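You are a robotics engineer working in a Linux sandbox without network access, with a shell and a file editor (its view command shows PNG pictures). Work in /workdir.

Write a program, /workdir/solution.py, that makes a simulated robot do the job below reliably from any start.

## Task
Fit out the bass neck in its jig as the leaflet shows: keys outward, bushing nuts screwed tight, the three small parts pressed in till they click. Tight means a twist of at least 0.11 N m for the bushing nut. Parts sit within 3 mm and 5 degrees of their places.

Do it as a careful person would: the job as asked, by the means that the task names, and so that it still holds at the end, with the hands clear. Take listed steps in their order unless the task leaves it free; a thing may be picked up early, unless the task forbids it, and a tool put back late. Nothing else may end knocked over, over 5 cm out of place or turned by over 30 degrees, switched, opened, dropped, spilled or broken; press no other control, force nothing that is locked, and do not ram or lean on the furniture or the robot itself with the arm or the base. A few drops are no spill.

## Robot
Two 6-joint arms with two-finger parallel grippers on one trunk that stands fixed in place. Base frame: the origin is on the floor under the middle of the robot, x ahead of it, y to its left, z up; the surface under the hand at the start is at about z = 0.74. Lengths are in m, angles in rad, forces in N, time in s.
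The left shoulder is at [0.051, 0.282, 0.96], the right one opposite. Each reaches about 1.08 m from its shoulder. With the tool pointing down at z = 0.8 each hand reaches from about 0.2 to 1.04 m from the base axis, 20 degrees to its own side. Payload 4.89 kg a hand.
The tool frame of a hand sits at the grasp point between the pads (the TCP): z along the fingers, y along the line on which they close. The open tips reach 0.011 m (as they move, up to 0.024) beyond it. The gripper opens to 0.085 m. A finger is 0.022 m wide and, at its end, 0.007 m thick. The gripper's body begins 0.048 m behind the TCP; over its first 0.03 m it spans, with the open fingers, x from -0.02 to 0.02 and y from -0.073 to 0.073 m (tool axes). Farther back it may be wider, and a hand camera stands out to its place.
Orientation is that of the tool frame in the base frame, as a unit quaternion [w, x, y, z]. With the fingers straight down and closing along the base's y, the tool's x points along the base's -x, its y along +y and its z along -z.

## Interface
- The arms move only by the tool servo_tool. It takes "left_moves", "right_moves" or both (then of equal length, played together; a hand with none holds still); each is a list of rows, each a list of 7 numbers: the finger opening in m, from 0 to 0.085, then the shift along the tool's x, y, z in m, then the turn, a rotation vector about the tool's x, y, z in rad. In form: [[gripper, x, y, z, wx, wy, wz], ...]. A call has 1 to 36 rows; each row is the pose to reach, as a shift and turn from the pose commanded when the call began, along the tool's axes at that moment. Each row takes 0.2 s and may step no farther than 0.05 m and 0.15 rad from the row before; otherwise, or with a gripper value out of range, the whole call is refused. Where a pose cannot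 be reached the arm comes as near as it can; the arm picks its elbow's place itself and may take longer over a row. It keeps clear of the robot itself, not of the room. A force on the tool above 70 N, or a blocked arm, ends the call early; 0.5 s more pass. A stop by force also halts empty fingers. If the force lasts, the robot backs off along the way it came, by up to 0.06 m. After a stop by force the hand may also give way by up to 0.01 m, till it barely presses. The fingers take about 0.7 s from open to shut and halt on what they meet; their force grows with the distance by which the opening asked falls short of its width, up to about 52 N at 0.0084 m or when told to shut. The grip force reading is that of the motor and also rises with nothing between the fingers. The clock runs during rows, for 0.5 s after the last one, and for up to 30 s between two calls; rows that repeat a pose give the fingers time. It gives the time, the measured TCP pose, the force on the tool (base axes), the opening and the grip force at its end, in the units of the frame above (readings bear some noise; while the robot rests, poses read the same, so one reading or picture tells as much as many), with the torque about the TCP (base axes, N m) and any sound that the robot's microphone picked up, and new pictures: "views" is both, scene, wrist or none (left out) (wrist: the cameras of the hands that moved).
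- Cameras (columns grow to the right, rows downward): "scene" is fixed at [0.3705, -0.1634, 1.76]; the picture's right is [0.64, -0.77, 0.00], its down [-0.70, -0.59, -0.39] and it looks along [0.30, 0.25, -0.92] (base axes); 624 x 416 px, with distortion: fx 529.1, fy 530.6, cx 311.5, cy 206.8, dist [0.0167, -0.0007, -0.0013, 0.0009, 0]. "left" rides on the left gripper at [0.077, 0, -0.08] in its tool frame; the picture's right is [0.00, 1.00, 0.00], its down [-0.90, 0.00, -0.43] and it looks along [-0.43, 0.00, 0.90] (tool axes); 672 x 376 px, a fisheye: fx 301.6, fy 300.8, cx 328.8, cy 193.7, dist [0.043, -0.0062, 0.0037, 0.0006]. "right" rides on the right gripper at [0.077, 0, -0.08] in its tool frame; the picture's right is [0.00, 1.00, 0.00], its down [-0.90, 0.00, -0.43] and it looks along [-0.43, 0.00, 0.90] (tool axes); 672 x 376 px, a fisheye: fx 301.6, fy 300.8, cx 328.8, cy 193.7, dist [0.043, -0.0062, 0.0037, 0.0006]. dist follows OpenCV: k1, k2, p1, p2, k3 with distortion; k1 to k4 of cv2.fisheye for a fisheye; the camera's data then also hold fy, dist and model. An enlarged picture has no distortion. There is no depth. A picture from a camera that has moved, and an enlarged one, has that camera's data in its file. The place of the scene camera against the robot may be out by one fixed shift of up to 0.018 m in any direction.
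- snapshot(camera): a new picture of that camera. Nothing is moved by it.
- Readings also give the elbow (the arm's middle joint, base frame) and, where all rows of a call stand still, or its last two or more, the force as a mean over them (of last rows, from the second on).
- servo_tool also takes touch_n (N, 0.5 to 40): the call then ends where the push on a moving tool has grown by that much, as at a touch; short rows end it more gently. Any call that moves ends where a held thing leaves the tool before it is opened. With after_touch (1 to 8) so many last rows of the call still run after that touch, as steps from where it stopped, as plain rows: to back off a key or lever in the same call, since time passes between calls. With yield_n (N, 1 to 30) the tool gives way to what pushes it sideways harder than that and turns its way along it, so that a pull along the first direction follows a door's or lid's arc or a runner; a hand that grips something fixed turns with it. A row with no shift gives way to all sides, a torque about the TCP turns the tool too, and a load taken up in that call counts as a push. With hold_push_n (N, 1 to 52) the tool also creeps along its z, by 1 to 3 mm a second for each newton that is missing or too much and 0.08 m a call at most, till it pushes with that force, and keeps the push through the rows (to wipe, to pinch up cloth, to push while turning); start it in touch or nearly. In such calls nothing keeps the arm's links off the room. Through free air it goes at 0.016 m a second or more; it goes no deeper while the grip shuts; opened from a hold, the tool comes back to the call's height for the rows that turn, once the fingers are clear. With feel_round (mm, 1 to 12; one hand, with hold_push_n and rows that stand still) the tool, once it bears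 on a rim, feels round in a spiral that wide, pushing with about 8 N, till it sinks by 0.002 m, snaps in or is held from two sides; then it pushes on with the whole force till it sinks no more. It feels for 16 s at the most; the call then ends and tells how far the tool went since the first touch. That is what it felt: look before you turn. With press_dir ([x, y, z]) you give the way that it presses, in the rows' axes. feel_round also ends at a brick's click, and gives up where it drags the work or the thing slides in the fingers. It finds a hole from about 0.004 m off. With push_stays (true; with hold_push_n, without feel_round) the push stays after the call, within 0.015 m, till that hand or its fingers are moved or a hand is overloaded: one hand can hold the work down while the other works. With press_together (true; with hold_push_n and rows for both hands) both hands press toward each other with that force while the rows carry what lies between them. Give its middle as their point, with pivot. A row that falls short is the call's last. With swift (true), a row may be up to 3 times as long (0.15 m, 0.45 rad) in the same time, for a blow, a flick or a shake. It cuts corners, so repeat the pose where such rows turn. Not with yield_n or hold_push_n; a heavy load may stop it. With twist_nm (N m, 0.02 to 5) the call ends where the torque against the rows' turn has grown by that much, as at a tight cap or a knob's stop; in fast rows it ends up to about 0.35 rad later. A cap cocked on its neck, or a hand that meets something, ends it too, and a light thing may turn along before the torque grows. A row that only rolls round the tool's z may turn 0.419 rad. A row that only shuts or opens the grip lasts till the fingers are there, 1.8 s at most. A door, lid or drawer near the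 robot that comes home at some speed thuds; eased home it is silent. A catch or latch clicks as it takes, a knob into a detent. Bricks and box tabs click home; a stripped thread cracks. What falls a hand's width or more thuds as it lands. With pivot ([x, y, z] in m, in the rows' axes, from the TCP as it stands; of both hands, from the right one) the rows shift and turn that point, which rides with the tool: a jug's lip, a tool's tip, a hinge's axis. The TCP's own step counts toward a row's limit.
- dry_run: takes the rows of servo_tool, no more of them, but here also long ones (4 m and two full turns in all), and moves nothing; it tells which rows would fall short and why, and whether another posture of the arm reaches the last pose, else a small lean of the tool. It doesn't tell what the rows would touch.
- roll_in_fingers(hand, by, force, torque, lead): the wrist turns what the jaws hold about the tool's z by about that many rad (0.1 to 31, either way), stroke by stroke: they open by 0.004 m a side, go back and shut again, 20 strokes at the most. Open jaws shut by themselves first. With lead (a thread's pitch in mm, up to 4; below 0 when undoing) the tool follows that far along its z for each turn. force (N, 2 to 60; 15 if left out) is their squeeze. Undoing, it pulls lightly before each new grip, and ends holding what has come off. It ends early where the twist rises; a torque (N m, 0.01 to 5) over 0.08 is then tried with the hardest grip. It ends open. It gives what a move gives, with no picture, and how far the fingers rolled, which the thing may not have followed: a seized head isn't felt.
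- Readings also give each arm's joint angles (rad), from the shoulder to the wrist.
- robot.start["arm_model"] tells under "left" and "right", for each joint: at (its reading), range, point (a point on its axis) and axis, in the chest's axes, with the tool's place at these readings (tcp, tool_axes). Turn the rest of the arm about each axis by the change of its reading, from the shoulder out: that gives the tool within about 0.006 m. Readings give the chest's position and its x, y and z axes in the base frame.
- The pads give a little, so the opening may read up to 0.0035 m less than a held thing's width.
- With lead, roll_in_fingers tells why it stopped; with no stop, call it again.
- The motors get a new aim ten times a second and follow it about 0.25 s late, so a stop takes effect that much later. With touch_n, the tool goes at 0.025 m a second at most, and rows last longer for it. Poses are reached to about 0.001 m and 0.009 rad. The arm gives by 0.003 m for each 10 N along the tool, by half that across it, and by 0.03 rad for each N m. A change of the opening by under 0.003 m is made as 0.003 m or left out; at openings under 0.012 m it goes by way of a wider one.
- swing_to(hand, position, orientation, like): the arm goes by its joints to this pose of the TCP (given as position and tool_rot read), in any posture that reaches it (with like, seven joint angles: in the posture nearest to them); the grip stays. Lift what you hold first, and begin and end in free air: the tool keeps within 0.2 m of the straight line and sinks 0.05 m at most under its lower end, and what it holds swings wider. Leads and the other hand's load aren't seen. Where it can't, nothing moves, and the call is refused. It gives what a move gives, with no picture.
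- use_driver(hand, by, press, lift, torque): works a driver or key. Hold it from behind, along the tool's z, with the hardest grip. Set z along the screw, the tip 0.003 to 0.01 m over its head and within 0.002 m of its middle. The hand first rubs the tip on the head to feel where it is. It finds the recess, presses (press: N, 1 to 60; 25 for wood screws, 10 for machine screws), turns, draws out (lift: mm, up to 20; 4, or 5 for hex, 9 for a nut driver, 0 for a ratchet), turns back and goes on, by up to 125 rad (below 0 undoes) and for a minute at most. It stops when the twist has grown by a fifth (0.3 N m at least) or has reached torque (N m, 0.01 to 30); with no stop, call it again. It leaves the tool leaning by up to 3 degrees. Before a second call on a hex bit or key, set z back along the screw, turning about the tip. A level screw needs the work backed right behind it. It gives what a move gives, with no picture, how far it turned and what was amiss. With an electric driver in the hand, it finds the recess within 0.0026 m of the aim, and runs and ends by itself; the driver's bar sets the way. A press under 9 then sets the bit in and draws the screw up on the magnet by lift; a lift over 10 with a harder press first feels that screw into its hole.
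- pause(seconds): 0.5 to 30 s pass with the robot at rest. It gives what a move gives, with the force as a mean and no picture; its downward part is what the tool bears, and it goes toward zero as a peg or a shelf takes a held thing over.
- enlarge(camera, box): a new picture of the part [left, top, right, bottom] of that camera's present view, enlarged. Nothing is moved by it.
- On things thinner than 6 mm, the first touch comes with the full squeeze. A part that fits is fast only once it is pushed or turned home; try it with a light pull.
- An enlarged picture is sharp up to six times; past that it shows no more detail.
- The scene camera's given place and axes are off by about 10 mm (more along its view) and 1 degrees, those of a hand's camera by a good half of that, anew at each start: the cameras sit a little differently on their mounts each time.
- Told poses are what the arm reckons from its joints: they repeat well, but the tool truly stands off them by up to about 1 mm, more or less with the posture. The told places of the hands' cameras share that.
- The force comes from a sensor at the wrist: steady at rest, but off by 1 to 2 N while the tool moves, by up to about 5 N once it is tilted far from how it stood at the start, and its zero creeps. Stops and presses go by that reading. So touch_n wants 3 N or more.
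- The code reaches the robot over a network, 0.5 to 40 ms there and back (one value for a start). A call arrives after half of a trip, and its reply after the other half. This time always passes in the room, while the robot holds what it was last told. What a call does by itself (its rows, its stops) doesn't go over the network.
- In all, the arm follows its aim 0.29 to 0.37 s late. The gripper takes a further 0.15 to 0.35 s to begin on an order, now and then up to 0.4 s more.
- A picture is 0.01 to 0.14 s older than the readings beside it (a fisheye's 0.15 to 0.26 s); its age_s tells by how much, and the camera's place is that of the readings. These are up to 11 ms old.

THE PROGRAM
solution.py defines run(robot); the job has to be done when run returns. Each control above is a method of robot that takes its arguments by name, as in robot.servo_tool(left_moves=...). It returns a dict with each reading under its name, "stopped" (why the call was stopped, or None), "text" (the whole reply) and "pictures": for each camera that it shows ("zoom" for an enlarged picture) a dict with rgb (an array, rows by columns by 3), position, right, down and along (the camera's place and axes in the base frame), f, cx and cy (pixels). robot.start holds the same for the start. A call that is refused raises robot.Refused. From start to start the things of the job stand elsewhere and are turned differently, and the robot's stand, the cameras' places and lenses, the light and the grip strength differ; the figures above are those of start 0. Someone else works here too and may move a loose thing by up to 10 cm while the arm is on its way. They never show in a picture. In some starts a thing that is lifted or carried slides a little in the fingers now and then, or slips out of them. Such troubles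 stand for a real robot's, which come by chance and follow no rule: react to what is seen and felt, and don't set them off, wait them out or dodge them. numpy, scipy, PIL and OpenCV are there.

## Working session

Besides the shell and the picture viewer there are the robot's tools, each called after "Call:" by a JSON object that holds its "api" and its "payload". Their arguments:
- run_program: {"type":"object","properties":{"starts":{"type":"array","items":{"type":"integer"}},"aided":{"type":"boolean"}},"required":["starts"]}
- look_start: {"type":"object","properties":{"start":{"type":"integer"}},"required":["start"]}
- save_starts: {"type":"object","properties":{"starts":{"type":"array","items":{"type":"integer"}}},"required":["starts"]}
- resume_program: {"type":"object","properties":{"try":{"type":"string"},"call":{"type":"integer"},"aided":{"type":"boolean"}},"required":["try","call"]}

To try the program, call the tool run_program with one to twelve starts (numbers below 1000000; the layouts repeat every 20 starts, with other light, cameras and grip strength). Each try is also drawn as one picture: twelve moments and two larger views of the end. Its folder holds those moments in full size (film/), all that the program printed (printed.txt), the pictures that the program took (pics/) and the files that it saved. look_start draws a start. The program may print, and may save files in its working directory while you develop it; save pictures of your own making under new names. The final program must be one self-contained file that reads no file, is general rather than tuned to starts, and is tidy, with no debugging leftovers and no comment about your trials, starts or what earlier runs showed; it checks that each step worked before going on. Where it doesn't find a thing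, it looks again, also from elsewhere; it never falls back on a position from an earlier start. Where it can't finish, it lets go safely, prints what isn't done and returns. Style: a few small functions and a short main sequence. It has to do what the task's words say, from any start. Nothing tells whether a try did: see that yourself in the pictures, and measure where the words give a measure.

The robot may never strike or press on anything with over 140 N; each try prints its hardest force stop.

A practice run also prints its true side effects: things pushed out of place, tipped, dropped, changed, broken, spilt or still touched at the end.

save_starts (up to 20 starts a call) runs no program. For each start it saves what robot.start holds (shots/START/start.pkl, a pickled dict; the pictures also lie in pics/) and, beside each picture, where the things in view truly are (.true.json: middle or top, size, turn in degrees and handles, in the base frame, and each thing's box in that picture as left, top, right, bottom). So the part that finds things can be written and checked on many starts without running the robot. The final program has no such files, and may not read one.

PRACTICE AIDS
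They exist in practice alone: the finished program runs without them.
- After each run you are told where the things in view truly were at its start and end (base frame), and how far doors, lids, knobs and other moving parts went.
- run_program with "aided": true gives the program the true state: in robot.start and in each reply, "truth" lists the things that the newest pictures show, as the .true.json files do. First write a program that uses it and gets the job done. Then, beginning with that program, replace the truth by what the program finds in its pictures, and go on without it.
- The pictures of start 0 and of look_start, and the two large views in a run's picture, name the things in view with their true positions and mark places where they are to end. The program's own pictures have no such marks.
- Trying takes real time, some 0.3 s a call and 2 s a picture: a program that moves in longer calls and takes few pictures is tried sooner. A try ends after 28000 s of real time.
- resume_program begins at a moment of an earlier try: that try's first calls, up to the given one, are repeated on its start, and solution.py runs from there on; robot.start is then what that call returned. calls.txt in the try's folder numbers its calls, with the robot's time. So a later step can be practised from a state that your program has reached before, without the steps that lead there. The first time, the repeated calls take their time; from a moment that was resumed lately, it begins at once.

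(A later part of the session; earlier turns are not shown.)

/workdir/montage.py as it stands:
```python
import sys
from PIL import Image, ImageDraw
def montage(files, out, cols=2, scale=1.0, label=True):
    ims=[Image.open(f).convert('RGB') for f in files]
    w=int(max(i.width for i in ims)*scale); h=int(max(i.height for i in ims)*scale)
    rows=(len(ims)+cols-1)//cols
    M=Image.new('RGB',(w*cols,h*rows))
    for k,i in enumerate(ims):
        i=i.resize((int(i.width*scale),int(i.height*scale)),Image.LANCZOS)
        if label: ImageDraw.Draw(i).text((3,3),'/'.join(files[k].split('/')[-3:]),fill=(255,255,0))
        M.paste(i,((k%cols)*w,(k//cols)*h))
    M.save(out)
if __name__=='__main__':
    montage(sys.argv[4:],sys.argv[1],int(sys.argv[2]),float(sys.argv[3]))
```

View /workdir/tmp/m.png

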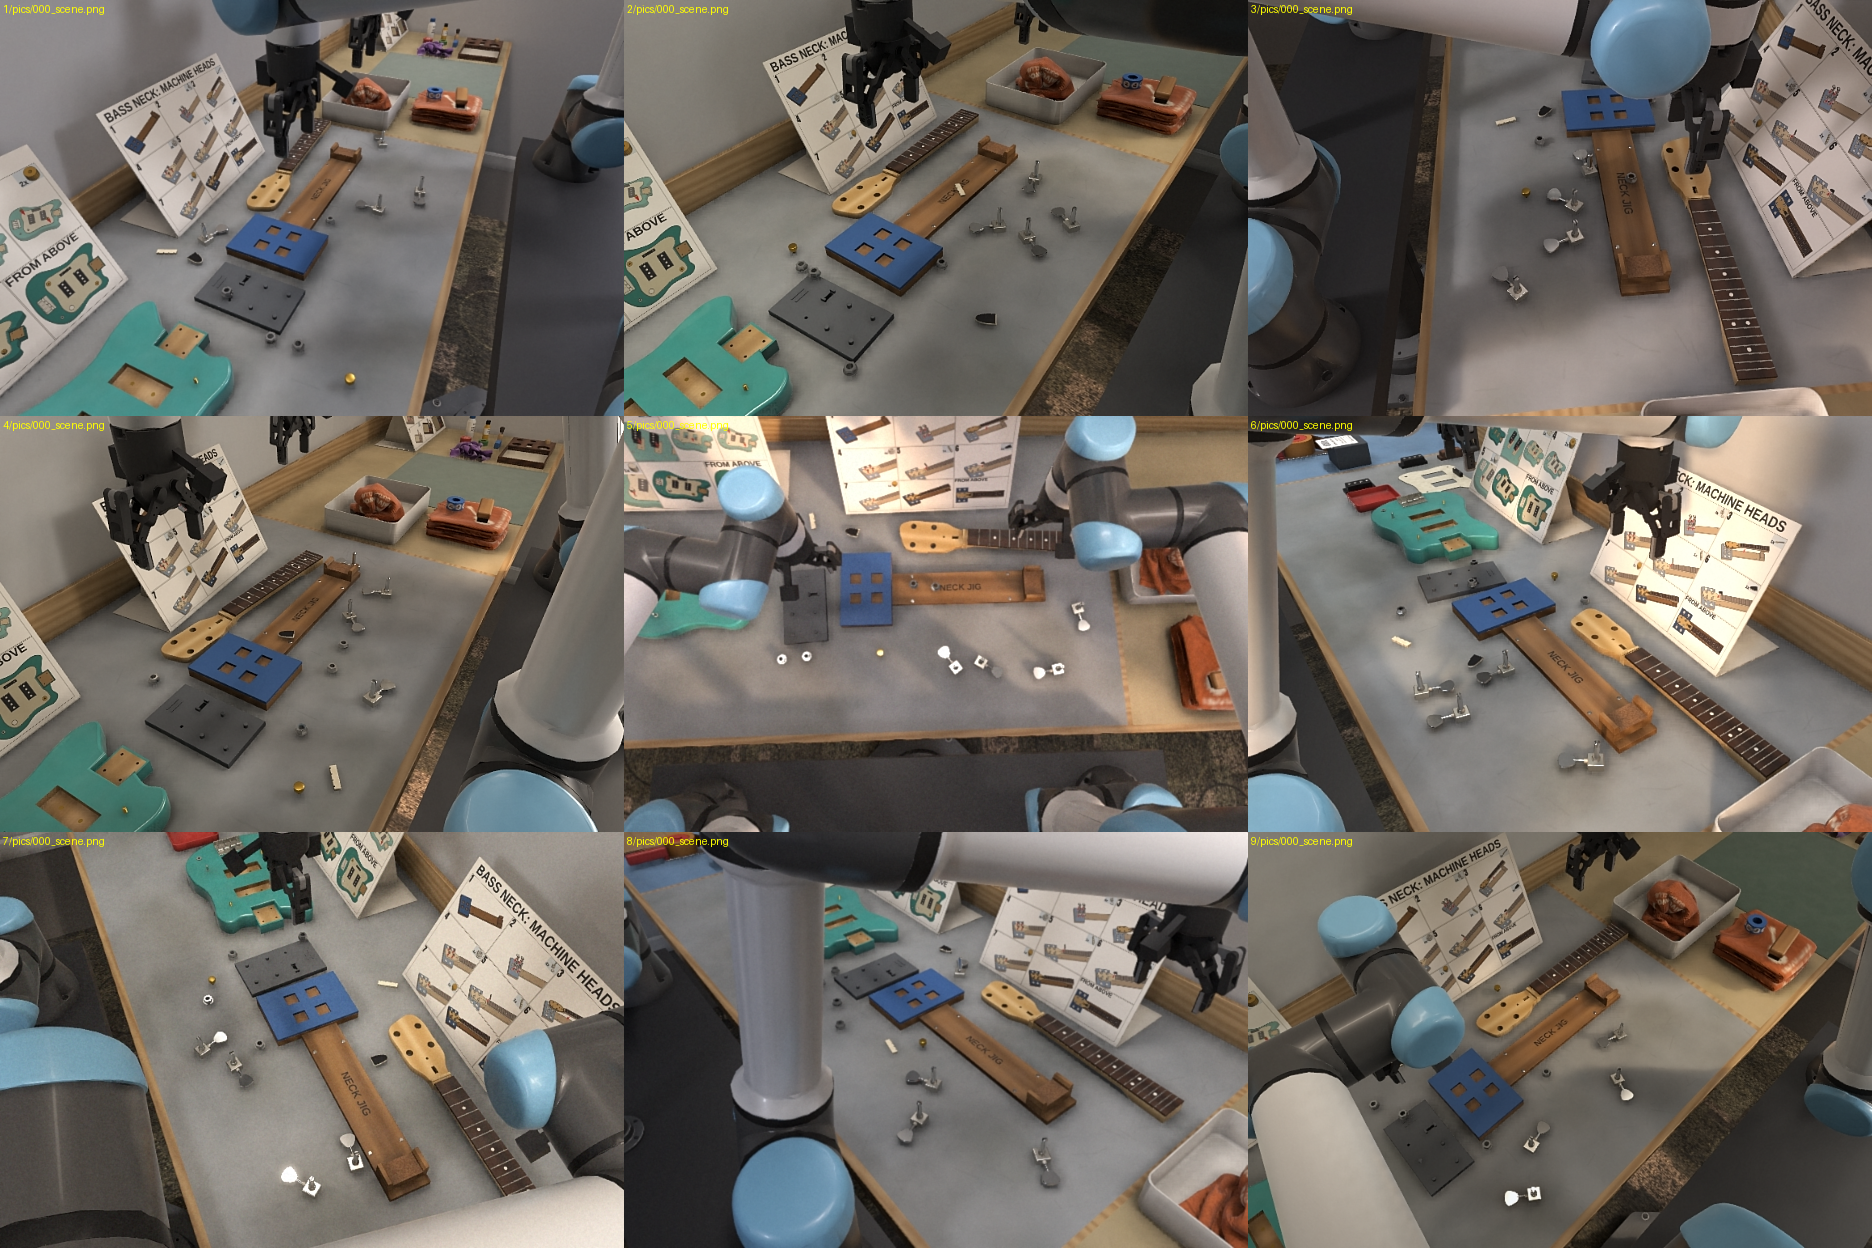

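View /workdir/tmp/m2.png

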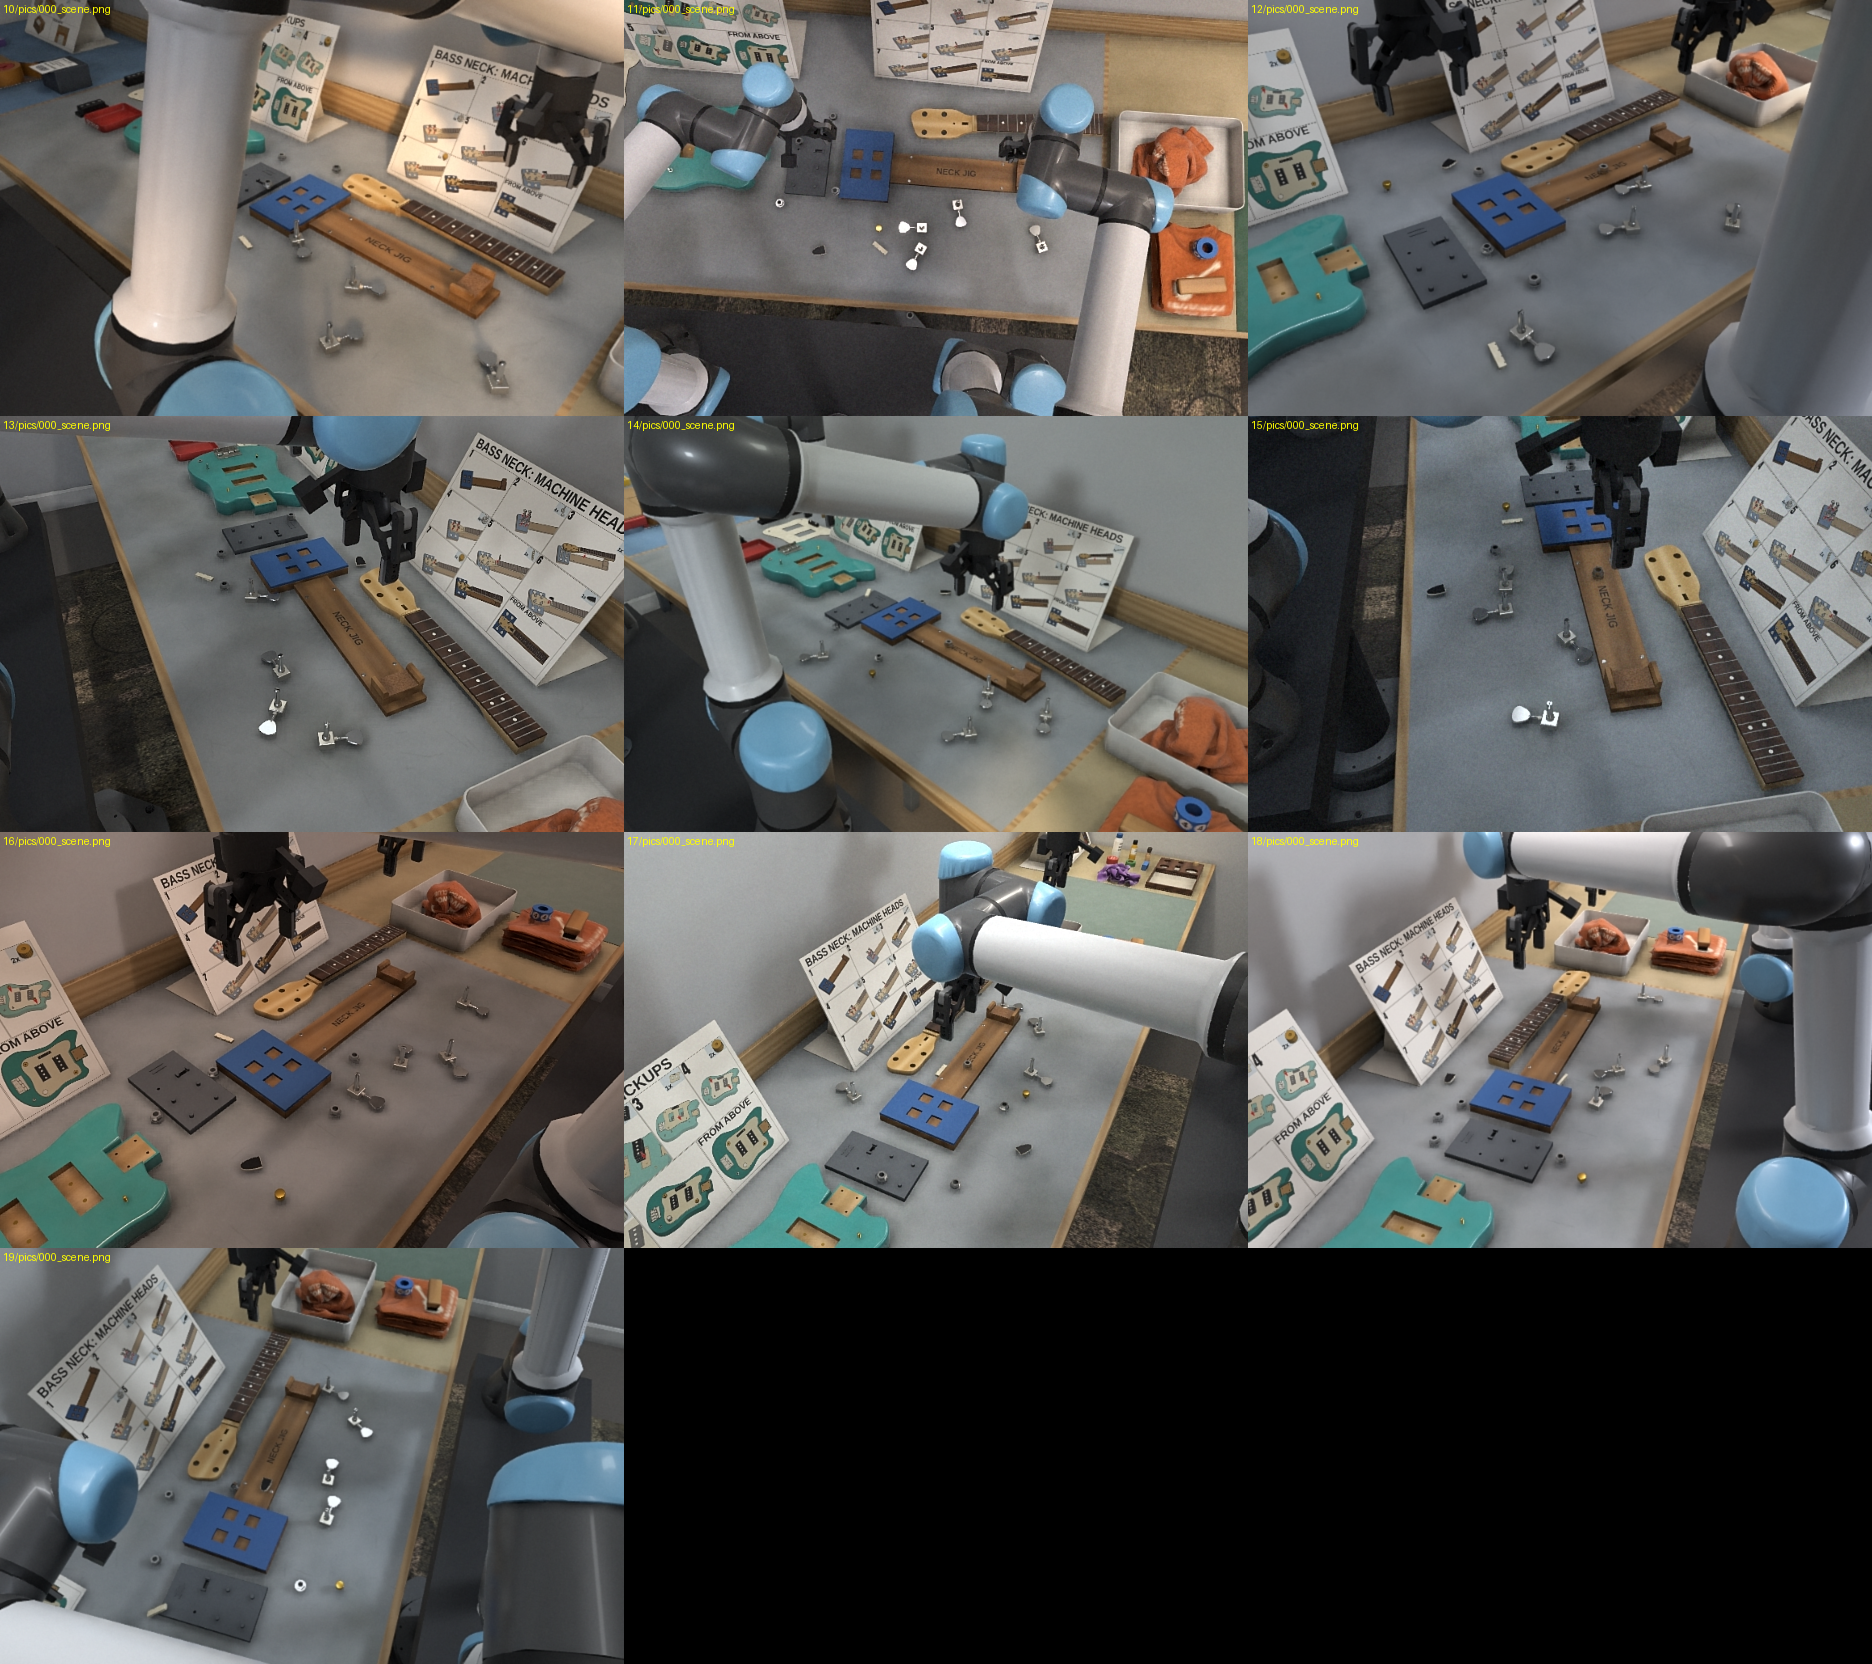

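```bash
cd /workdir; python3 - <<'EOF'
import json,pickle
for s in range(20):
    d=pickle.load(open(f'shots/{s}/start.pkl','rb'))
    seen={}
    for c in ['scene','left','right']:
        for t in json.load(open(f'shots/{s}/pics/000_{c}.true.json'))['things']:
            k=(t['name'],tuple(t.get('centre',t.get('top',()))))
            seen[k]=t
    print('start',s,d['left_position'],d['right_position'],d['chest position'], d['left_tool_rot'])
    out=[]
    for k in sorted(seen):
        t=seen[k]
        if 'size' not in t: out.append(str(t)); continue
        out.append('%s %s %d t%d'%(''.join(w[0] for w in t['name'].split())+t['name'][1],t['centre'],t['yaw'],t['tilt']))
    print('    ','; '.join(out))
EOF
```

```text
start 0 [0.6354, 0.2473, 1.0811] [0.5308, -0.1806, 1.0576] [0.0001, 0.0001, 0.9602] [0.0, 0.001, 1.0, 0.0]
     bna [0.852, -0.143, 0.752] -92 t0; bnu [0.571, -0.04, 0.748] -160 t0; bnu [0.58, 0.039, 0.748] -167 t0; bnu [0.645, 0.37, 0.748] -40 t0; bnu [0.844, 0.142, 0.748] -134 t0; mha [0.527, 0.037, 0.766] 172 t0; mha [0.557, 0.3, 0.766] 11 t0; mha [0.612, -0.299, 0.766] 46 t0; mha [0.733, -0.308, 0.766] 85 t0; pba [0.755, 0.321, 0.749] -90 t0; snt [0.861, 0.208, 0.743] -142 t90; srt [0.617, 0.079, 0.749] -111 t0; trcr [0.498, 0.157, 0.744] -152 t0
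start 1 [0.5419, 0.1437, 1.0444] [0.5567, -0.2332, 1.0648] [0.0001, 0.0001, 0.9599] [0.0, 0.001, 1.0, 0.001]
     bna [0.742, -0.241, 0.752] -85 t0; bnu [0.463, 0.306, 0.748] -179 t0; bnu [0.512, 0.313, 0.748] 36 t0; bnu [0.543, -0.026, 0.748] -145 t0; bnu [0.631, 0.267, 0.76] 134 t0; mha [0.374, -0.211, 0.766] 12 t0; mha [0.475, -0.116, 0.766] -92 t0; mha [0.553, -0.455, 0.766] -148 t0; mha [0.763, 0.128, 0.766] 165 t0; pba [0.595, 0.245, 0.749] -90 t0; snt [0.824, 0.215, 0.743] -65 t90; srt [0.362, 0.329, 0.749] 64 t0; trcr [0.751, 0.208, 0.744] -14 t0
start 2 [0.5479, 0.1191, 1.0766] [0.6042, -0.4266, 1.0098] [-0.0001, -0.0001, 0.9598] [0.0, 0.0, 1.0, 0.0]
     bna [0.768, -0.184, 0.752] -89 t0; bnu [0.487, 0.323, 0.748] -175 t0; bnu [0.505, 0.065, 0.748] 83 t0; bnu [0.669, 0.223, 0.76] 5 t0; bnu [0.712, 0.218, 0.748] -48 t0; mha [0.378, -0.184, 0.766] -121 t0; mha [0.396, -0.08, 0.766] 56 t0; mha [0.489, -0.256, 0.766] 11 t0; mha [0.492, -0.073, 0.766] -47 t0; {'name': 'orange t-shirt', 'centre': [0.678, -0.676, 0.776], 'corners': [[0.725, -0.793, 0.752], [0.778, -0.711, 0.746], [0.607, -0.576, 0.748], [0.577, -0.625, 0.748]], 'top_z': 0.855, 'own_corners': [[0.599, -0.68, 0.745], [0.671, -0.672, 0.745], [0.727, -0.774, 0.745], [0.623, -0.599, 0.745]], 'lies_open': 0.21, 'neck': [0.762, -0.699, 0.749], 'box': [92, 106, 209, 259]}; pba [0.588, 0.265, 0.749] -86 t0; srt [0.455, -0.74, 0.814] -90 t0; snt [0.602, -0.136, 0.755] 53 t90; srt [0.759, 0.196, 0.749] 113 t0; trcr [0.373, 0.125, 0.744] -149 t0; wth [0.675, -0.685, 0.775] -90 t0
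start 3 [0.5363, 0.1636, 1.0843] [0.5791, -0.3052, 1.0526] [-0.0002, -0.0001, 0.96] [0.0, 0.001, 1.0, 0.0]
     bna [0.692, -0.246, 0.752] -91 t0; bnla [0.88, -0.117, 0.879] -86 t0; bnu [0.413, 0.028, 0.748] -152 t0; bnu [0.57, 0.211, 0.76] -52 t0; bnu [0.578, -0.103, 0.76] -61 t0; bnu [0.667, 0.138, 0.748] -4 t0; mha [0.342, -0.303, 0.766] 36 t0; mha [0.438, -0.227, 0.766] 109 t0; mha [0.448, -0.135, 0.766] 50 t0; mha [0.498, -0.041, 0.766] 15 t0; pba [0.622, 0.246, 0.749] -103 t0; snt [0.345, 0.099, 0.743] 102 t90; srt [0.379, -0.114, 0.749] -111 t0; trcr [0.428, 0.119, 0.744] 54 t0
start 4 [0.5379, 0.2958, 1.0959] [0.6728, -0.2201, 1.0501] [0.0, 0.0, 0.96] [0.0, 0.0, 1.0, 0.0]
     bna [0.691, -0.048, 0.752] -96 t0; bnla [0.879, -0.07, 0.879] -86 t0; bnu [0.39, 0.226, 0.748] -83 t0; bnu [0.417, 0.063, 0.748] -105 t0; bnu [0.43, -0.012, 0.748] -92 t0; bnu [0.7, 0.262, 0.748] -114 t0; mha [0.31, 0.074, 0.766] 165 t0; mha [0.447, -0.095, 0.766] 50 t0; mha [0.45, -0.231, 0.766] -70 t0; mha [0.573, -0.315, 0.766] -107 t0; pba [0.545, 0.295, 0.749] -90 t0; snt [0.298, 0.277, 0.743] -141 t90; srt [0.334, 0.326, 0.749] 102 t0; trcr [0.547, 0.028, 0.756] -153 t0
start 5 [0.5306, 0.1802, 1.0043] [0.5696, -0.2659, 1.0608] [0.0, 0.0002, 0.96] [0.0, 0.001, 1.0, 0.0]
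     bba [0.586, 0.527, 0.767] -90 t0; bna [0.684, -0.231, 0.752] -94 t0; bnla [0.857, -0.052, 0.879] -89 t0; bnu [0.395, 0.305, 0.748] 28 t0; bnu [0.401, 0.245, 0.748] 8 t180; bnu [0.563, -0.068, 0.76] 129 t0; bnu [0.57, -0.014, 0.76] 109 t0; mha [0.348, -0.331, 0.766] 10 t0; mha [0.362, -0.191, 0.766] 147 t0; mha [0.382, -0.097, 0.766] -55 t0; mha [0.478, -0.421, 0.766] 103 t0; pba [0.526, 0.254, 0.749] -86 t0; snt [0.752, 0.243, 0.743] 106 t90; srt [0.403, 0.069, 0.749] 49 t0; trcr [0.718, 0.142, 0.744] -106 t0
start 6 [0.5754, 0.2842, 1.0169] [0.6317, -0.214, 1.0329] [-0.0001, 0.0, 0.9601] [0.0, 0.001, 1.0, -0.001]
     bba [0.586, 0.527, 0.767] -90 t0; bbla [0.874, 0.52, 0.879] -90 t0; bna [0.688, -0.255, 0.752] -89 t0; bnla [0.879, -0.092, 0.879] -93 t0; bnu [0.376, 0.215, 0.748] -69 t0; bnu [0.543, 0.215, 0.76] -56 t0; bnu [0.596, 0.31, 0.748] 150 t0; bnu [0.727, 0.033, 0.748] 179 t0; mha [0.328, -0.124, 0.766] 79 t0; mha [0.337, -0.047, 0.766] -109 t0; mha [0.446, -0.07, 0.766] 88 t0; mha [0.459, -0.323, 0.766] 55 t0; pba [0.538, 0.257, 0.749] -100 t0; snt [0.339, 0.121, 0.743] -153 t90; srt [0.723, 0.149, 0.749] 139 t0; trcr [0.431, -0.017, 0.744] 30 t0
start 7 [0.5261, 0.1931, 1.0625] [0.662, -0.352, 1.0388] [0.0, -0.0002, 0.96] [0.0, 0.001, 1.0, 0.0]
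     bna [0.727, -0.157, 0.752] -90 t0; bnu [0.375, 0.311, 0.748] -154 t0; bnu [0.435, 0.154, 0.748] 115 t0; bnu [0.469, 0.419, 0.748] -26 t0; bnu [0.636, 0.394, 0.76] 12 t0; mha [0.346, 0.198, 0.766] -72 t0; mha [0.375, 0.108, 0.766] -171 t0; mha [0.395, -0.147, 0.766] 36 t0; mha [0.502, -0.133, 0.766] -10 t0; {'name': 'orange t-shirt', 'centre': [0.628, -0.576, 0.776], 'corners': [[0.675, -0.694, 0.752], [0.727, -0.611, 0.746], [0.557, -0.477, 0.748], [0.527, -0.526, 0.748]], 'top_z': 0.855, 'own_corners': [[0.549, -0.58, 0.745], [0.621, -0.572, 0.745], [0.677, -0.674, 0.745], [0.573, -0.499, 0.745]], 'lies_open': 0.21, 'neck': [0.712, -0.599, 0.749], 'box': [83, 7, 226, 180]}; pba [0.557, 0.339, 0.749] -88 t0; srt [0.405, -0.64, 0.814] -90 t0; snt [0.756, 0.194, 0.743] 50 t90; srt [0.401, 0.358, 0.749] 103 t0; trcr [0.643, 0.023, 0.744] 177 t0; wth [0.625, -0.585, 0.775] -90 t0
start 8 [0.5379, 0.1578, 1.0929] [0.6224, -0.4745, 1.0411] [0.0, -0.0002, 0.96] [0.0, 0.0, 1.0, 0.0]
     bna [0.719, -0.265, 0.752] -91 t0; bnu [0.373, 0.08, 0.748] -167 t0; bnu [0.409, 0.155, 0.748] 88 t0; bnu [0.419, 0.248, 0.748] -159 t0; bnu [0.473, 0.274, 0.748] -139 t0; mha [0.328, -0.248, 0.766] 111 t0; mha [0.412, -0.168, 0.766] 25 t0; mha [0.45, -0.452, 0.766] 151 t0; mha [0.728, 0.087, 0.766] -47 t0; {'name': 'orange t-shirt', 'centre': [0.628, -0.726, 0.776], 'corners': [[0.675, -0.844, 0.752], [0.727, -0.761, 0.746], [0.557, -0.627, 0.748], [0.527, -0.676, 0.748]], 'top_z': 0.855, 'own_corners': [[0.549, -0.73, 0.745], [0.621, -0.722, 0.745], [0.677, -0.824, 0.745], [0.573, -0.649, 0.745]], 'lies_open': 0.21, 'neck': [0.712, -0.749, 0.749], 'box': [84, 47, 210, 203]}; pba [0.545, 0.195, 0.749] -90 t0; srt [0.405, -0.79, 0.814] -90 t0; snt [0.423, -0.043, 0.743] -12 t90; srt [0.476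, -0.084, 0.749] -64 t0; trcr [0.756, 0.181, 0.744] 102 t0; wth [0.625, -0.735, 0.775] -90 t0
start 9 [0.5775, 0.2308, 1.0376] [0.6939, -0.2856, 1.0508] [-0.0002, 0.0, 0.9599] [0.0, 0.0, 1.0, 0.0]
     bna [0.73, -0.213, 0.752] -90 t0; bnla [0.941, -0.067, 0.879] -91 t0; bnu [0.501, 0.21, 0.748] 10 t0; bnu [0.54, 0.003, 0.748] 91 t0; bnu [0.673, 0.298, 0.76] -138 t0; bnu [0.743, 0.332, 0.748] 149 t0; mha [0.371, 0.225, 0.766] -35 t0; mha [0.395, -0.096, 0.766] 69 t0; mha [0.442, 0.121, 0.766] -165 t0; mha [0.499, -0.177, 0.766] -14 t0; {'name': 'orange t-shirt', 'centre': [0.678, -0.626, 0.776], 'corners': [[0.725, -0.744, 0.752], [0.777, -0.661, 0.746], [0.607, -0.527, 0.748], [0.577, -0.576, 0.748]], 'top_z': 0.855, 'own_corners': [[0.599, -0.631, 0.745], [0.671, -0.622, 0.745], [0.727, -0.724, 0.745], [0.623, -0.549, 0.745]], 'lies_open': 0.21, 'neck': [0.762, -0.649, 0.749], 'box': [44, 41, 161, 191]}; pba [0.586, 0.299, 0.749] -92 t0; snt [0.795, 0.231, 0.743] -4 t90; srt [0.808, -0.073, 0.749] -24 t0; trcr [0.761, 0.117, 0.744] -28 t0
start 10 [0.5374, 0.1597, 1.0552] [0.6501, -0.4065, 0.9974] [0.0001, 0.0003, 0.96] [0.0, -0.001, 1.0, 0.0]
     bna [0.748, -0.2, 0.752] -93 t0; bnla [0.926, -0.204, 0.879] -95 t0; bnu [0.447, 0.132, 0.748] 103 t0; bnu [0.611, 0.155, 0.76] -20 t0; bnu [0.736, 0.242, 0.748] 6 t0; bnu [0.782, 0.102, 0.748] 158 t0; mha [0.386, -0.262, 0.766] -110 t0; mha [0.489, -0.463, 0.766] -44 t0; mha [0.504, -0.214, 0.766] -148 t0; mha [0.51, -0.046, 0.766] 151 t0; {'name': 'orange t-shirt', 'centre': [0.678, -0.726, 0.776], 'corners': [[0.725, -0.843, 0.752], [0.778, -0.761, 0.746], [0.607, -0.626, 0.748], [0.577, -0.675, 0.748]], 'top_z': 0.855, 'own_corners': [[0.599, -0.73, 0.745], [0.671, -0.722, 0.745], [0.727, -0.824, 0.745], [0.623, -0.649,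 0.745]], 'lies_open': 0.21, 'neck': [0.762, -0.749, 0.749], 'box': [37, 72, 156, 232]}; pba [0.588, 0.204, 0.749] -89 t0; snt [0.449, 0.044, 0.743] -5 t90; srt [0.349, 0.121, 0.749] 126 t0; trcr [0.334, 0.203, 0.744] 166 t0; wth [0.675, -0.735, 0.775] -90 t0
start 11 [0.5507, 0.1041, 1.0049] [0.5158, -0.3749, 1.0887] [0.0, 0.0001, 0.9601] [0.0, 0.0, 1.0, 0.0]
     bba [0.586, 0.427, 0.767] -90 t0; bna [0.702, -0.353, 0.752] -86 t0; bnu [0.447, 0.217, 0.748] 74 t0; bnu [0.49, 0.078, 0.748] 39 t0; bnu [0.61, 0.183, 0.76] 157 t0; bnu [0.689, 0.106, 0.748] 12 t0; mha [0.336, -0.145, 0.766] 65 t0; mha [0.407, -0.451, 0.766] -67 t0; mha [0.41, -0.13, 0.766] 3 t0; mha [0.456, -0.246, 0.766] 104 t0; pba [0.565, 0.156, 0.749] -90 t0; snt [0.352, -0.05, 0.743] -33 t90; srt [0.4, -0.044, 0.749] -14 t0; trcr [0.332, 0.103, 0.744] -70 t0
start 12 [0.5588, 0.3197, 1.0656] [0.5369, -0.1618, 1.0048] [0.0, 0.0001, 0.96] [0.001, 0.001, 1.0, 0.0]
     bba [0.686, 0.577, 0.767] -90 t0; bna [0.8, -0.173, 0.752] -85 t0; bnu [0.494, 0.209, 0.748] -48 t0; bnu [0.599, 0.231, 0.748] -16 t180; bnu [0.661, -0.071, 0.76] -174 t0; bnu [0.808, 0.127, 0.748] -6 t0; mha [0.397, 0.278, 0.766] 99 t0; mha [0.421, -0.175, 0.766] -144 t0; mha [0.515, 0.016, 0.766] -27 t0; mha [0.593, -0.088, 0.766] -16 t0; pba [0.632, 0.313, 0.749] -95 t0; snt [0.409, 0.328, 0.743] 80 t90; srt [0.861, 0.294, 0.749] -107 t0; trcr [0.87, 0.162, 0.744] -61 t0
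start 13 [0.6482, 0.122, 1.0295] [0.5705, -0.3221, 1.067] [0.0, -0.0, 0.9598] [0.0, 0.0, 1.0, 0.0]
     bna [0.794, -0.236, 0.752] -90 t0; bnu [0.488, 0.102, 0.748] 70 t0; bnu [0.519, 0.22, 0.748] -119 t0; bnu [0.724, 0.287, 0.76] -104 t0; bnu [0.81, 0.152, 0.748] -123 t0; mha [0.45, -0.267, 0.766] 138 t0; mha [0.499, -0.158, 0.766] 6 t0; mha [0.531, -0.351, 0.766] -109 t0; mha [0.549, 0.035, 0.766] -118 t0; pba [0.643, 0.264, 0.749] -91 t0; snt [0.46, 0.159, 0.743] -142 t90; srt [0.86, 0.211, 0.749] 92 t0; trcr [0.797, 0.063, 0.744] -108 t0
start 14 [0.539, 0.1536, 1.0404] [0.531, -0.3676, 1.018] [-0.0002, -0.0001, 0.96] [0.0, 0.0, 1.0, 0.0]
     bba [0.686, 0.428, 0.767] -90 t0; bna [0.79, -0.339, 0.752] -97 t0; bnu [0.506, -0.082, 0.748] -144 t0; bnu [0.521, 0.108, 0.75] 134 t111; bnu [0.656, -0.177, 0.76] 23 t0; bnu [0.771, 0.031, 0.748] 18 t0; mha [0.399, 0.04, 0.766] 52 t0; mha [0.439, -0.405, 0.766] 55 t0; mha [0.571, -0.372, 0.766] 123 t0; mha [0.594, -0.51, 0.766] 118 t0; pba [0.634, 0.137, 0.749] -91 t0; snt [0.697, 0.183, 0.755] 105 t90; srt [0.45, -0.123, 0.749] -156 t0; trcr [0.869, 0.029, 0.744] 135 t0
start 15 [0.5607, 0.0109, 1.0563] [0.5528, -0.4273, 1.0845] [-0.0, 0.0, 0.9602] [0.0, 0.0, 1.0, 0.0]
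     bna [0.76, -0.342, 0.752] -86 t0; bnu [0.428, -0.044, 0.748] -49 t0; bnu [0.61, -0.152, 0.76] -172 t0; bnu [0.623, 0.22, 0.748] 33 t0; bnu [0.71, 0.11, 0.75] -176 t111; mha [0.41, -0.209, 0.766] 93 t0; mha [0.441, -0.127, 0.766] -6 t0; mha [0.456, -0.435, 0.766] 70 t0; mha [0.54, -0.308, 0.766] -152 t0; pba [0.595, 0.145, 0.749] -90 t0; snt [0.47, 0.046, 0.743] 87 t90; srt [0.461, 0.085, 0.749] -132 t0; trcr [0.311, -0.138, 0.744] 13 t0
start 16 [0.4858, 0.2794, 1.0905] [0.5426, -0.1401, 1.0563] [-0.0001, -0.0, 0.9599] [-0.001, 0.001, 1.0, 0.0]
     bna [0.697, -0.155, 0.752] -92 t0; bnla [0.878, -0.043, 0.879] -85 t0; bnu [0.413, 0.198, 0.748] 174 t0; bnu [0.472, 0.067, 0.748] 23 t0; bnu [0.635, 0.414, 0.748] 121 t0; bnu [0.645, 0.28, 0.748] -3 t0; mha [0.317, -0.047, 0.766] 61 t0; mha [0.375, -0.24, 0.766] 93 t0; mha [0.393, 0.133, 0.766] 93 t0; mha [0.403, -0.001, 0.766] -158 t0; pba [0.658, 0.345, 0.749] -90 t0; snt [0.71, 0.197, 0.743] -74 t90; srt [0.369, 0.381, 0.749] 138 t0; trcr [0.444, 0.371, 0.744] -121 t0
start 17 [0.5737, 0.155, 1.0764] [0.5988, -0.4141, 1.0923] [-0.0, 0.0002, 0.9599] [0.0, 0.0, 1.0, 0.0]
     bna [0.796, -0.231, 0.752] -91 t0; bnu [0.526, 0.0, 0.748] 33 t0; bnu [0.526, 0.243, 0.748] -166 t0; bnu [0.656, -0.076, 0.76] 111 t0; bnu [0.657, 0.305, 0.76] -111 t4; mha [0.492, -0.132, 0.766] 77 t0; mha [0.569, -0.32, 0.766] -142 t0; mha [0.665, -0.37, 0.766] 119 t0; mha [0.864, 0.132, 0.766] -108 t0; {'name': 'orange t-shirt', 'centre': [0.728, -0.676, 0.776], 'corners': [[0.775, -0.793, 0.752], [0.828, -0.711, 0.746], [0.657, -0.576, 0.748], [0.627, -0.625, 0.748]], 'top_z': 0.855, 'own_corners': [[0.649, -0.68, 0.745], [0.721, -0.672, 0.745], [0.777, -0.774, 0.745], [0.673, -0.599, 0.745]], 'lies_open': 0.21, 'neck': [0.812, -0.699, 0.749],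 'box': [128, 136, 227, 257]}; pba [0.69, 0.275, 0.749] -87 t0; srt [0.505, -0.74, 0.814] -90 t0; snt [0.711, -0.044, 0.743] -90 t90; srt [0.496, -0.057, 0.749] 90 t0; trcr [0.44, 0.091, 0.744] 57 t0; wth [0.725, -0.685, 0.775] -90 t0
start 18 [0.558, 0.0519, 1.0772] [0.5918, -0.4813, 0.9993] [-0.0, -0.0001, 0.96] [0.0, 0.001, 1.0, 0.0]
     bna [0.651, -0.249, 0.752] 87 t0; bnu [0.425, 0.227, 0.748] -60 t0; bnu [0.673, 0.273, 0.748] -89 t0; bnu [0.677, 0.159, 0.748] 84 t0; bnu [0.703, 0.211, 0.748] 98 t0; mha [0.313, -0.136, 0.766] -19 t0; mha [0.405, -0.432, 0.766] 101 t0; mha [0.407, 0.026, 0.766] 170 t0; mha [0.417, -0.066, 0.766] -49 t0; {'name': 'orange t-shirt', 'centre': [0.628, -0.676, 0.776], 'corners': [[0.675, -0.794, 0.752], [0.727, -0.711, 0.746], [0.557, -0.577, 0.748], [0.527, -0.626, 0.748]], 'top_z': 0.855, 'own_corners': [[0.549, -0.68, 0.745], [0.621, -0.672, 0.745], [0.677, -0.774, 0.745], [0.573, -0.599, 0.745]], 'lies_open': 0.21, 'neck': [0.712, -0.699, 0.749], 'box': [108, 68, 249, 241]}; pba [0.545, 0.245, 0.749] -90 t0; srt [0.405, -0.74, 0.814] -90 t0; snt [0.506, 0.002, 0.745] 172 t180; srt [0.37, 0.261, 0.749] -122 t0; trcr [0.747, 0.091, 0.744] -79 t0; wth [0.625, -0.685, 0.775] -90 t0
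start 19 [0.6481, 0.3242, 1.0599] [0.638, -0.2763, 1.0332] [0.0001, -0.0002, 0.9599] [0.0, 0.0, 1.0, 0.0]
     bba [0.586, 0.527, 0.767] -90 t0; bbla [0.874, 0.52, 0.879] -90 t0; bna [0.693, -0.236, 0.752] -91 t0; bnla [0.887, -0.124, 0.879] -92 t0; bnu [0.397, 0.165, 0.748] -89 t0; bnu [0.612, 0.005, 0.75] 134 t59; bnu [0.691, 0.214, 0.748] 100 t0; bnu [0.739, 0.073, 0.748] -141 t0; mha [0.392, -0.254, 0.766] 57 t0; mha [0.392, -0.011, 0.766] 177 t0; mha [0.422, -0.105, 0.766] -173 t0; mha [0.483, -0.341, 0.766] 79 t0; pba [0.544, 0.248, 0.749] -86 t0; snt [0.636, 0.301, 0.754] 4 t103; srt [0.324, 0.141, 0.749] 38 t0; trcr [0.546, -0.018, 0.756] -87 t0
```

```bash
cd /workdir; cat > devlib.py <<'EOF'
import numpy as np, pickle
from scipy.spatial.transform import Rotation as Rot
DOWN = np.diag([-1.,1.,-1.])
def Rz(a): return Rot.from_rotvec([0,0,a]).as_matrix()
def Ry(a): return Rot.from_rotvec([0,a,0]).as_matrix()
def Rx(a): return Rot.from_rotvec([a,0,0]).as_matrix()
class Arm:
    def __init__(s, robot, side):
        s.robot=robot; s.side=side; s.r=robot.start; s.grip=0.085
    @property
    def p(s): return np.array(s.r[s.side+'_position'],float)
    @property
    def R(s): return Rot.from_quat(s.r[s.side+'_tool_rot'],scalar_first=True).as_matrix()
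    def get(s,k): return np.array(s.r[s.side+'_'+k])
    def rows(s,rows,**kw):
        kw.setdefault('views','none')
        s.r=s.robot.servo_tool(**{s.side+'_moves':[[float(x) for x in r] for r in rows]},**kw)
        if s.r['stopped']: print('STOP',s.r['stopped'])
        return s.r
    def move(s,p,R=None,grip=None,step=0.04,rstep=0.14,hold=0,**kw):
        if grip is not None: s.grip=grip
        R=s.R if R is None else R
        d=s.R.T@(np.array(p)-s.p); w=Rot.from_matrix(s.R.T@R).as_rotvec()
        n=int(max(1,np.ceil(np.linalg.norm(d)/step),np.ceil(np.linalg.norm(w)/rstep)))
        if n>34:
            s.move(s.p+(np.array(p)-s.p)/2,s.R@Rot.from_rotvec(w/2).as_matrix(),None,step,rstep); return s.move(p,R,None,step,rstep,hold,**kw)
        rows=[[s.grip,*(d*k/n),*(w*k/n)] for k in range(1,n+1)]
        rows+=[rows[-1]]*hold
        return s.rows(rows,**kw)
    def cam(s):
        R=s.R
        return s.p+R@np.array([.077,0,-.08]), R@np.array([[0,1,0],[-.9026,0,-.4305],[-.4305,0,.9026]]).T
    def zoom(s,P,z=3.):
        C,M=s.cam(); v=M.T@(np.array(P)-C)
        th=np.arctan2(np.hypot(v[0],v[1]),v[2]); thd=th*(1+.043*th**2-.0062*th**4)
        u=np.array([328.8,193.7])+301.6*thd*v[:2]/max(1e-9,np.hypot(v[0],v[1]))
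        w,h=336/z,188/z
        u=np.clip(u,[w,h],[672-w,376-h])
        r=s.robot.enlarge(camera=s.side,box=[int(u[0]-w),int(u[1]-h),int(u[0]+w),int(u[1]+h)])
        return r['pictures']['zoom']
def look_pose(P,dist,yaw,elev):
    "tool pose whose camera looks at P from dist, heading yaw, elev below horizontal"
    a=np.array([np.cos(elev)*np.cos(yaw),np.cos(elev)*np.sin(yaw),-np.sin(elev)])
    R=Rz(yaw)@Ry(-(np.pi/2-elev-0.445))@DOWN
    C=np.array(P)-a*dist
    return C-R@np.array([.077,0,-.08]),R
EOF
cat > solution.py <<'EOF'
import sys, os
sys.path.insert(0,'/workdir')
from devlib import *
def run(robot):
    print(os.getcwd())
    L=Arm(robot,'left'); Rr=Arm(robot,'right')
    Rr.move([0.5,-0.45,1.05])
    T={}
    for t in robot.start['truth']: T.setdefault(t['name'],[]).append(t)
    pics=[]
    def view(P,dist,yaw,elev,z):
        p,R=look_pose(P,dist,yaw,np.radians(elev))
        L.move(p,R,hold=1)
        print('view',P,L.p,p,L.r['time_s'])
        pics.append(L.zoom(P,z))
    view([0.557,0.29,0.76],0.2,0,90,3.0)
    view([0.557,0.29,0.76],0.22,0,40,3.0)
    view([0.557,0.29,0.76],0.24,-1.3,40,3.0)
    view([0.498,0.157,0.744],0.2,0,90,6)
    view([0.498,0.157,0.744],0.24,-1.0,40,6)
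    view([0.617,0.079,0.749],0.24,-0.3,40,6)
    view([0.58,0.039,0.748],0.24,-0.3,40,6)
    view([0.58,0.039,0.748],0.2,0,90,6)
    view([0.861,0.208,0.743],0.2,0,65,6)
    view([0.755,0.321,0.749],0.22,0,65,1.8)
    view([0.72,0.16,0.76],0.22,0,65,1.8)
    view([0.85,0.04,0.76],0.22,0,65,2)
    pickle.dump(pics,open('pics.pkl','wb'))
    print(L.r['text'])
EOF
```

```text
(no output)
```

Call:
{"api": "run_program", "payload": {"starts": [0], "aided": true}}

```text
start 0: the program ran to its end; ended at 29 s after 25 calls; force stops 0; side effects: none; picture: runs/003_start0/film.png
truly, at the start (base frame, m): bass neck middle [0.852, -0.143, 0.752], turned -92.0 degrees; machine head middle [0.557, 0.3, 0.766], turned 11.0 degrees; machine head middle [0.527, 0.037, 0.766], turned 172.0 degrees; machine head middle [0.733, -0.308, 0.766], turned 85.0 degrees; machine head middle [0.612, -0.299, 0.766], turned 46.0 degrees; bushing nut middle [0.58, 0.039, 0.748], turned -167.0 degrees; bushing nut middle [0.645, 0.37, 0.748], turned -40.0 degrees; bushing nut middle [0.844, 0.142, 0.748], turned -134.0 degrees; bushing nut middle [0.571, -0.04, 0.748], turned -160.0 degrees; string nut middle [0.861, 0.208, 0.743], turned -142.0 degrees; truss rod cover middle [0.498, 0.157, 0.744], turned -152.0 degrees; string retainer middle [0.617, 0.079, 0.749], turned -111.0 degrees; parts board middle [0.755, 0.321, 0.749], turned -90.0 degrees
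truly, at the end (base frame, m): bass neck middle [0.852, -0.143, 0.752], turned -92.0 degrees; machine head middle [0.557, 0.3, 0.766], turned 11.0 degrees; machine head middle [0.527, 0.037, 0.766], turned 172.0 degrees; machine head middle [0.733, -0.308, 0.766], turned 85.0 degrees; machine head middle [0.612, -0.299, 0.766], turned 46.0 degrees; bushing nut middle [0.58, 0.039, 0.748], turned -167.0 degrees; bushing nut middle [0.645, 0.37, 0.748], turned -40.0 degrees; bushing nut middle [0.844, 0.142, 0.748], turned -134.0 degrees; bushing nut middle [0.571, -0.04, 0.748], turned -160.0 degrees; string nut middle [0.861, 0.208, 0.743], turned -142.0 degrees; truss rod cover middle [0.498, 0.157, 0.744], turned -152.0 degrees; string retainer middle [0.617, 0.079, 0.749], turned -111.0 degrees; bass neck leaflet middle [1.017, 0.029, 0.879], turned -94.0 degrees; parts board middle [0.755, 0.321, 0.749], turned -90.0 degrees; clothes brush middle [0.465, -0.675, 0.818], turned -82.0 degrees; sticker roll middle [0.555, -0.69, 0.814], turned -90.0 degrees
/workdir/runs/003_start0
view [0.557, 0.29, 0.76] [0.5912 0.29   0.8543] [0.59206439 0.29       0.85464589] 4.2
view [0.557, 0.29, 0.76] [0.4924 0.2904 0.8605] [0.49171511 0.29       0.86055384] 6.5
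view [0.557, 0.29, 0.76] [0.5348 0.3675 0.8736] [0.53543805 0.36766836 0.87340959] 9.5
view [0.498, 0.157, 0.744] [0.5335 0.1566 0.8383] [0.53306439 0.157      0.83864589] 12.6
view [0.498, 0.157, 0.744] [0.4545 0.2248 0.8571] [0.45444851 0.22482742 0.85740959] 15.5
view [0.617, 0.079, 0.749] [0.5402 0.1028 0.8617] [0.53999436 0.10282064 0.86240959] 17.4
view [0.58, 0.039, 0.748] [0.5027 0.0629 0.8617] [0.50299436 0.06282064 0.86140959] 18.8
view [0.58, 0.039, 0.748] [0.6153 0.0391 0.8423] [0.61506439 0.039      0.84264589] 21.1
view [0.861, 0.208, 0.743] [0.8525 0.2076 0.8435] [0.85278005 0.208      0.84359716] 23.6
view [0.755, 0.321, 0.749] [0.7388 0.3207 0.8677] [0.73832768 0.321      0.86772331] 25.5
view [0.72, 0.16, 0.76] [0.7025 0.1601 0.8787] [0.70332768 0.16       0.87872331] 27.4
view [0.85, 0.04, 0.76] [0.8332 0.0399 0.8801] [0.83332768 0.04       0.87872331] 29.4
time_s: 29.4
left_position: [0.8332, 0.0399, 0.8801]
left_tool_rot: [-0.004, 0.001, 1.0, -0.002]
left_contact_force: [-0.4, 0.3, -0.2]
left_wrist_torque: [-0.06, -0.04, 0.01]
left_grip_width: 0.085
left_grip_force: 0.0
left_joint angles: [0.298, 1.03, 0.0, 0.686, 1.709, 1.566, 0.298]
left_elbow: [0.4061, 0.3062, 1.179]
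right_position: [0.5004, -0.4501, 1.0497]
right_tool_rot: [0.001, 0.001, 1.0, 0.0]
right_contact_force: [-0.1, 0.1, -0.6]
right_wrist_torque: [-0.02, -0.03, -0.01]
right_grip_width: 0.085
right_grip_force: 0.0
right_joint angles: [-0.377, -0.145, 0.0, 1.946, 1.801, 1.571, -0.375]
right_elbow: [0.0051, -0.3909, 1.38]
left joints allow a turn about the tool's z of: [3.316, -2.618]
chest position: [0.0001, 0.0001, 0.9602]
chest axes: [[1.0, -0.0001, 0.0], [0.0001, 1.0, 0.0], [0.0, 0.0, 1.0]]
```

```bash
cd /workdir; ls runs/003_start0/pics | head -40 | tr '\n' ' '; f=($(ls runs/003_start0/pics/*zoom.png)); python3 montage.py tmp/m.png 2 1.2 ${f[@]:0:6}; python3 montage.py tmp/m2.png 2 1.2 ${f[@]:6:6}; cat runs/003_start0/pics/002_zoom.json
```

```text
000_left.json 000_left.png 000_right.json 000_right.png 000_scene.json 000_scene.png 003_zoom.json 003_zoom.png 006_zoom.json 006_zoom.png 008_zoom.json 008_zoom.png 011_zoom.json 011_zoom.png 013_zoom.json 013_zoom.png 015_zoom.json 015_zoom.png 018_zoom.json 018_zoom.png 020_zoom.json 020_zoom.png 022_zoom.json 022_zoom.png 025_zoom.json 025_zoom.png 027_zoom.json 027_zoom.png 029_zoom.json 029_zoom.png cat: runs/003_start0/pics/002_zoom.json: No such file or directory
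```

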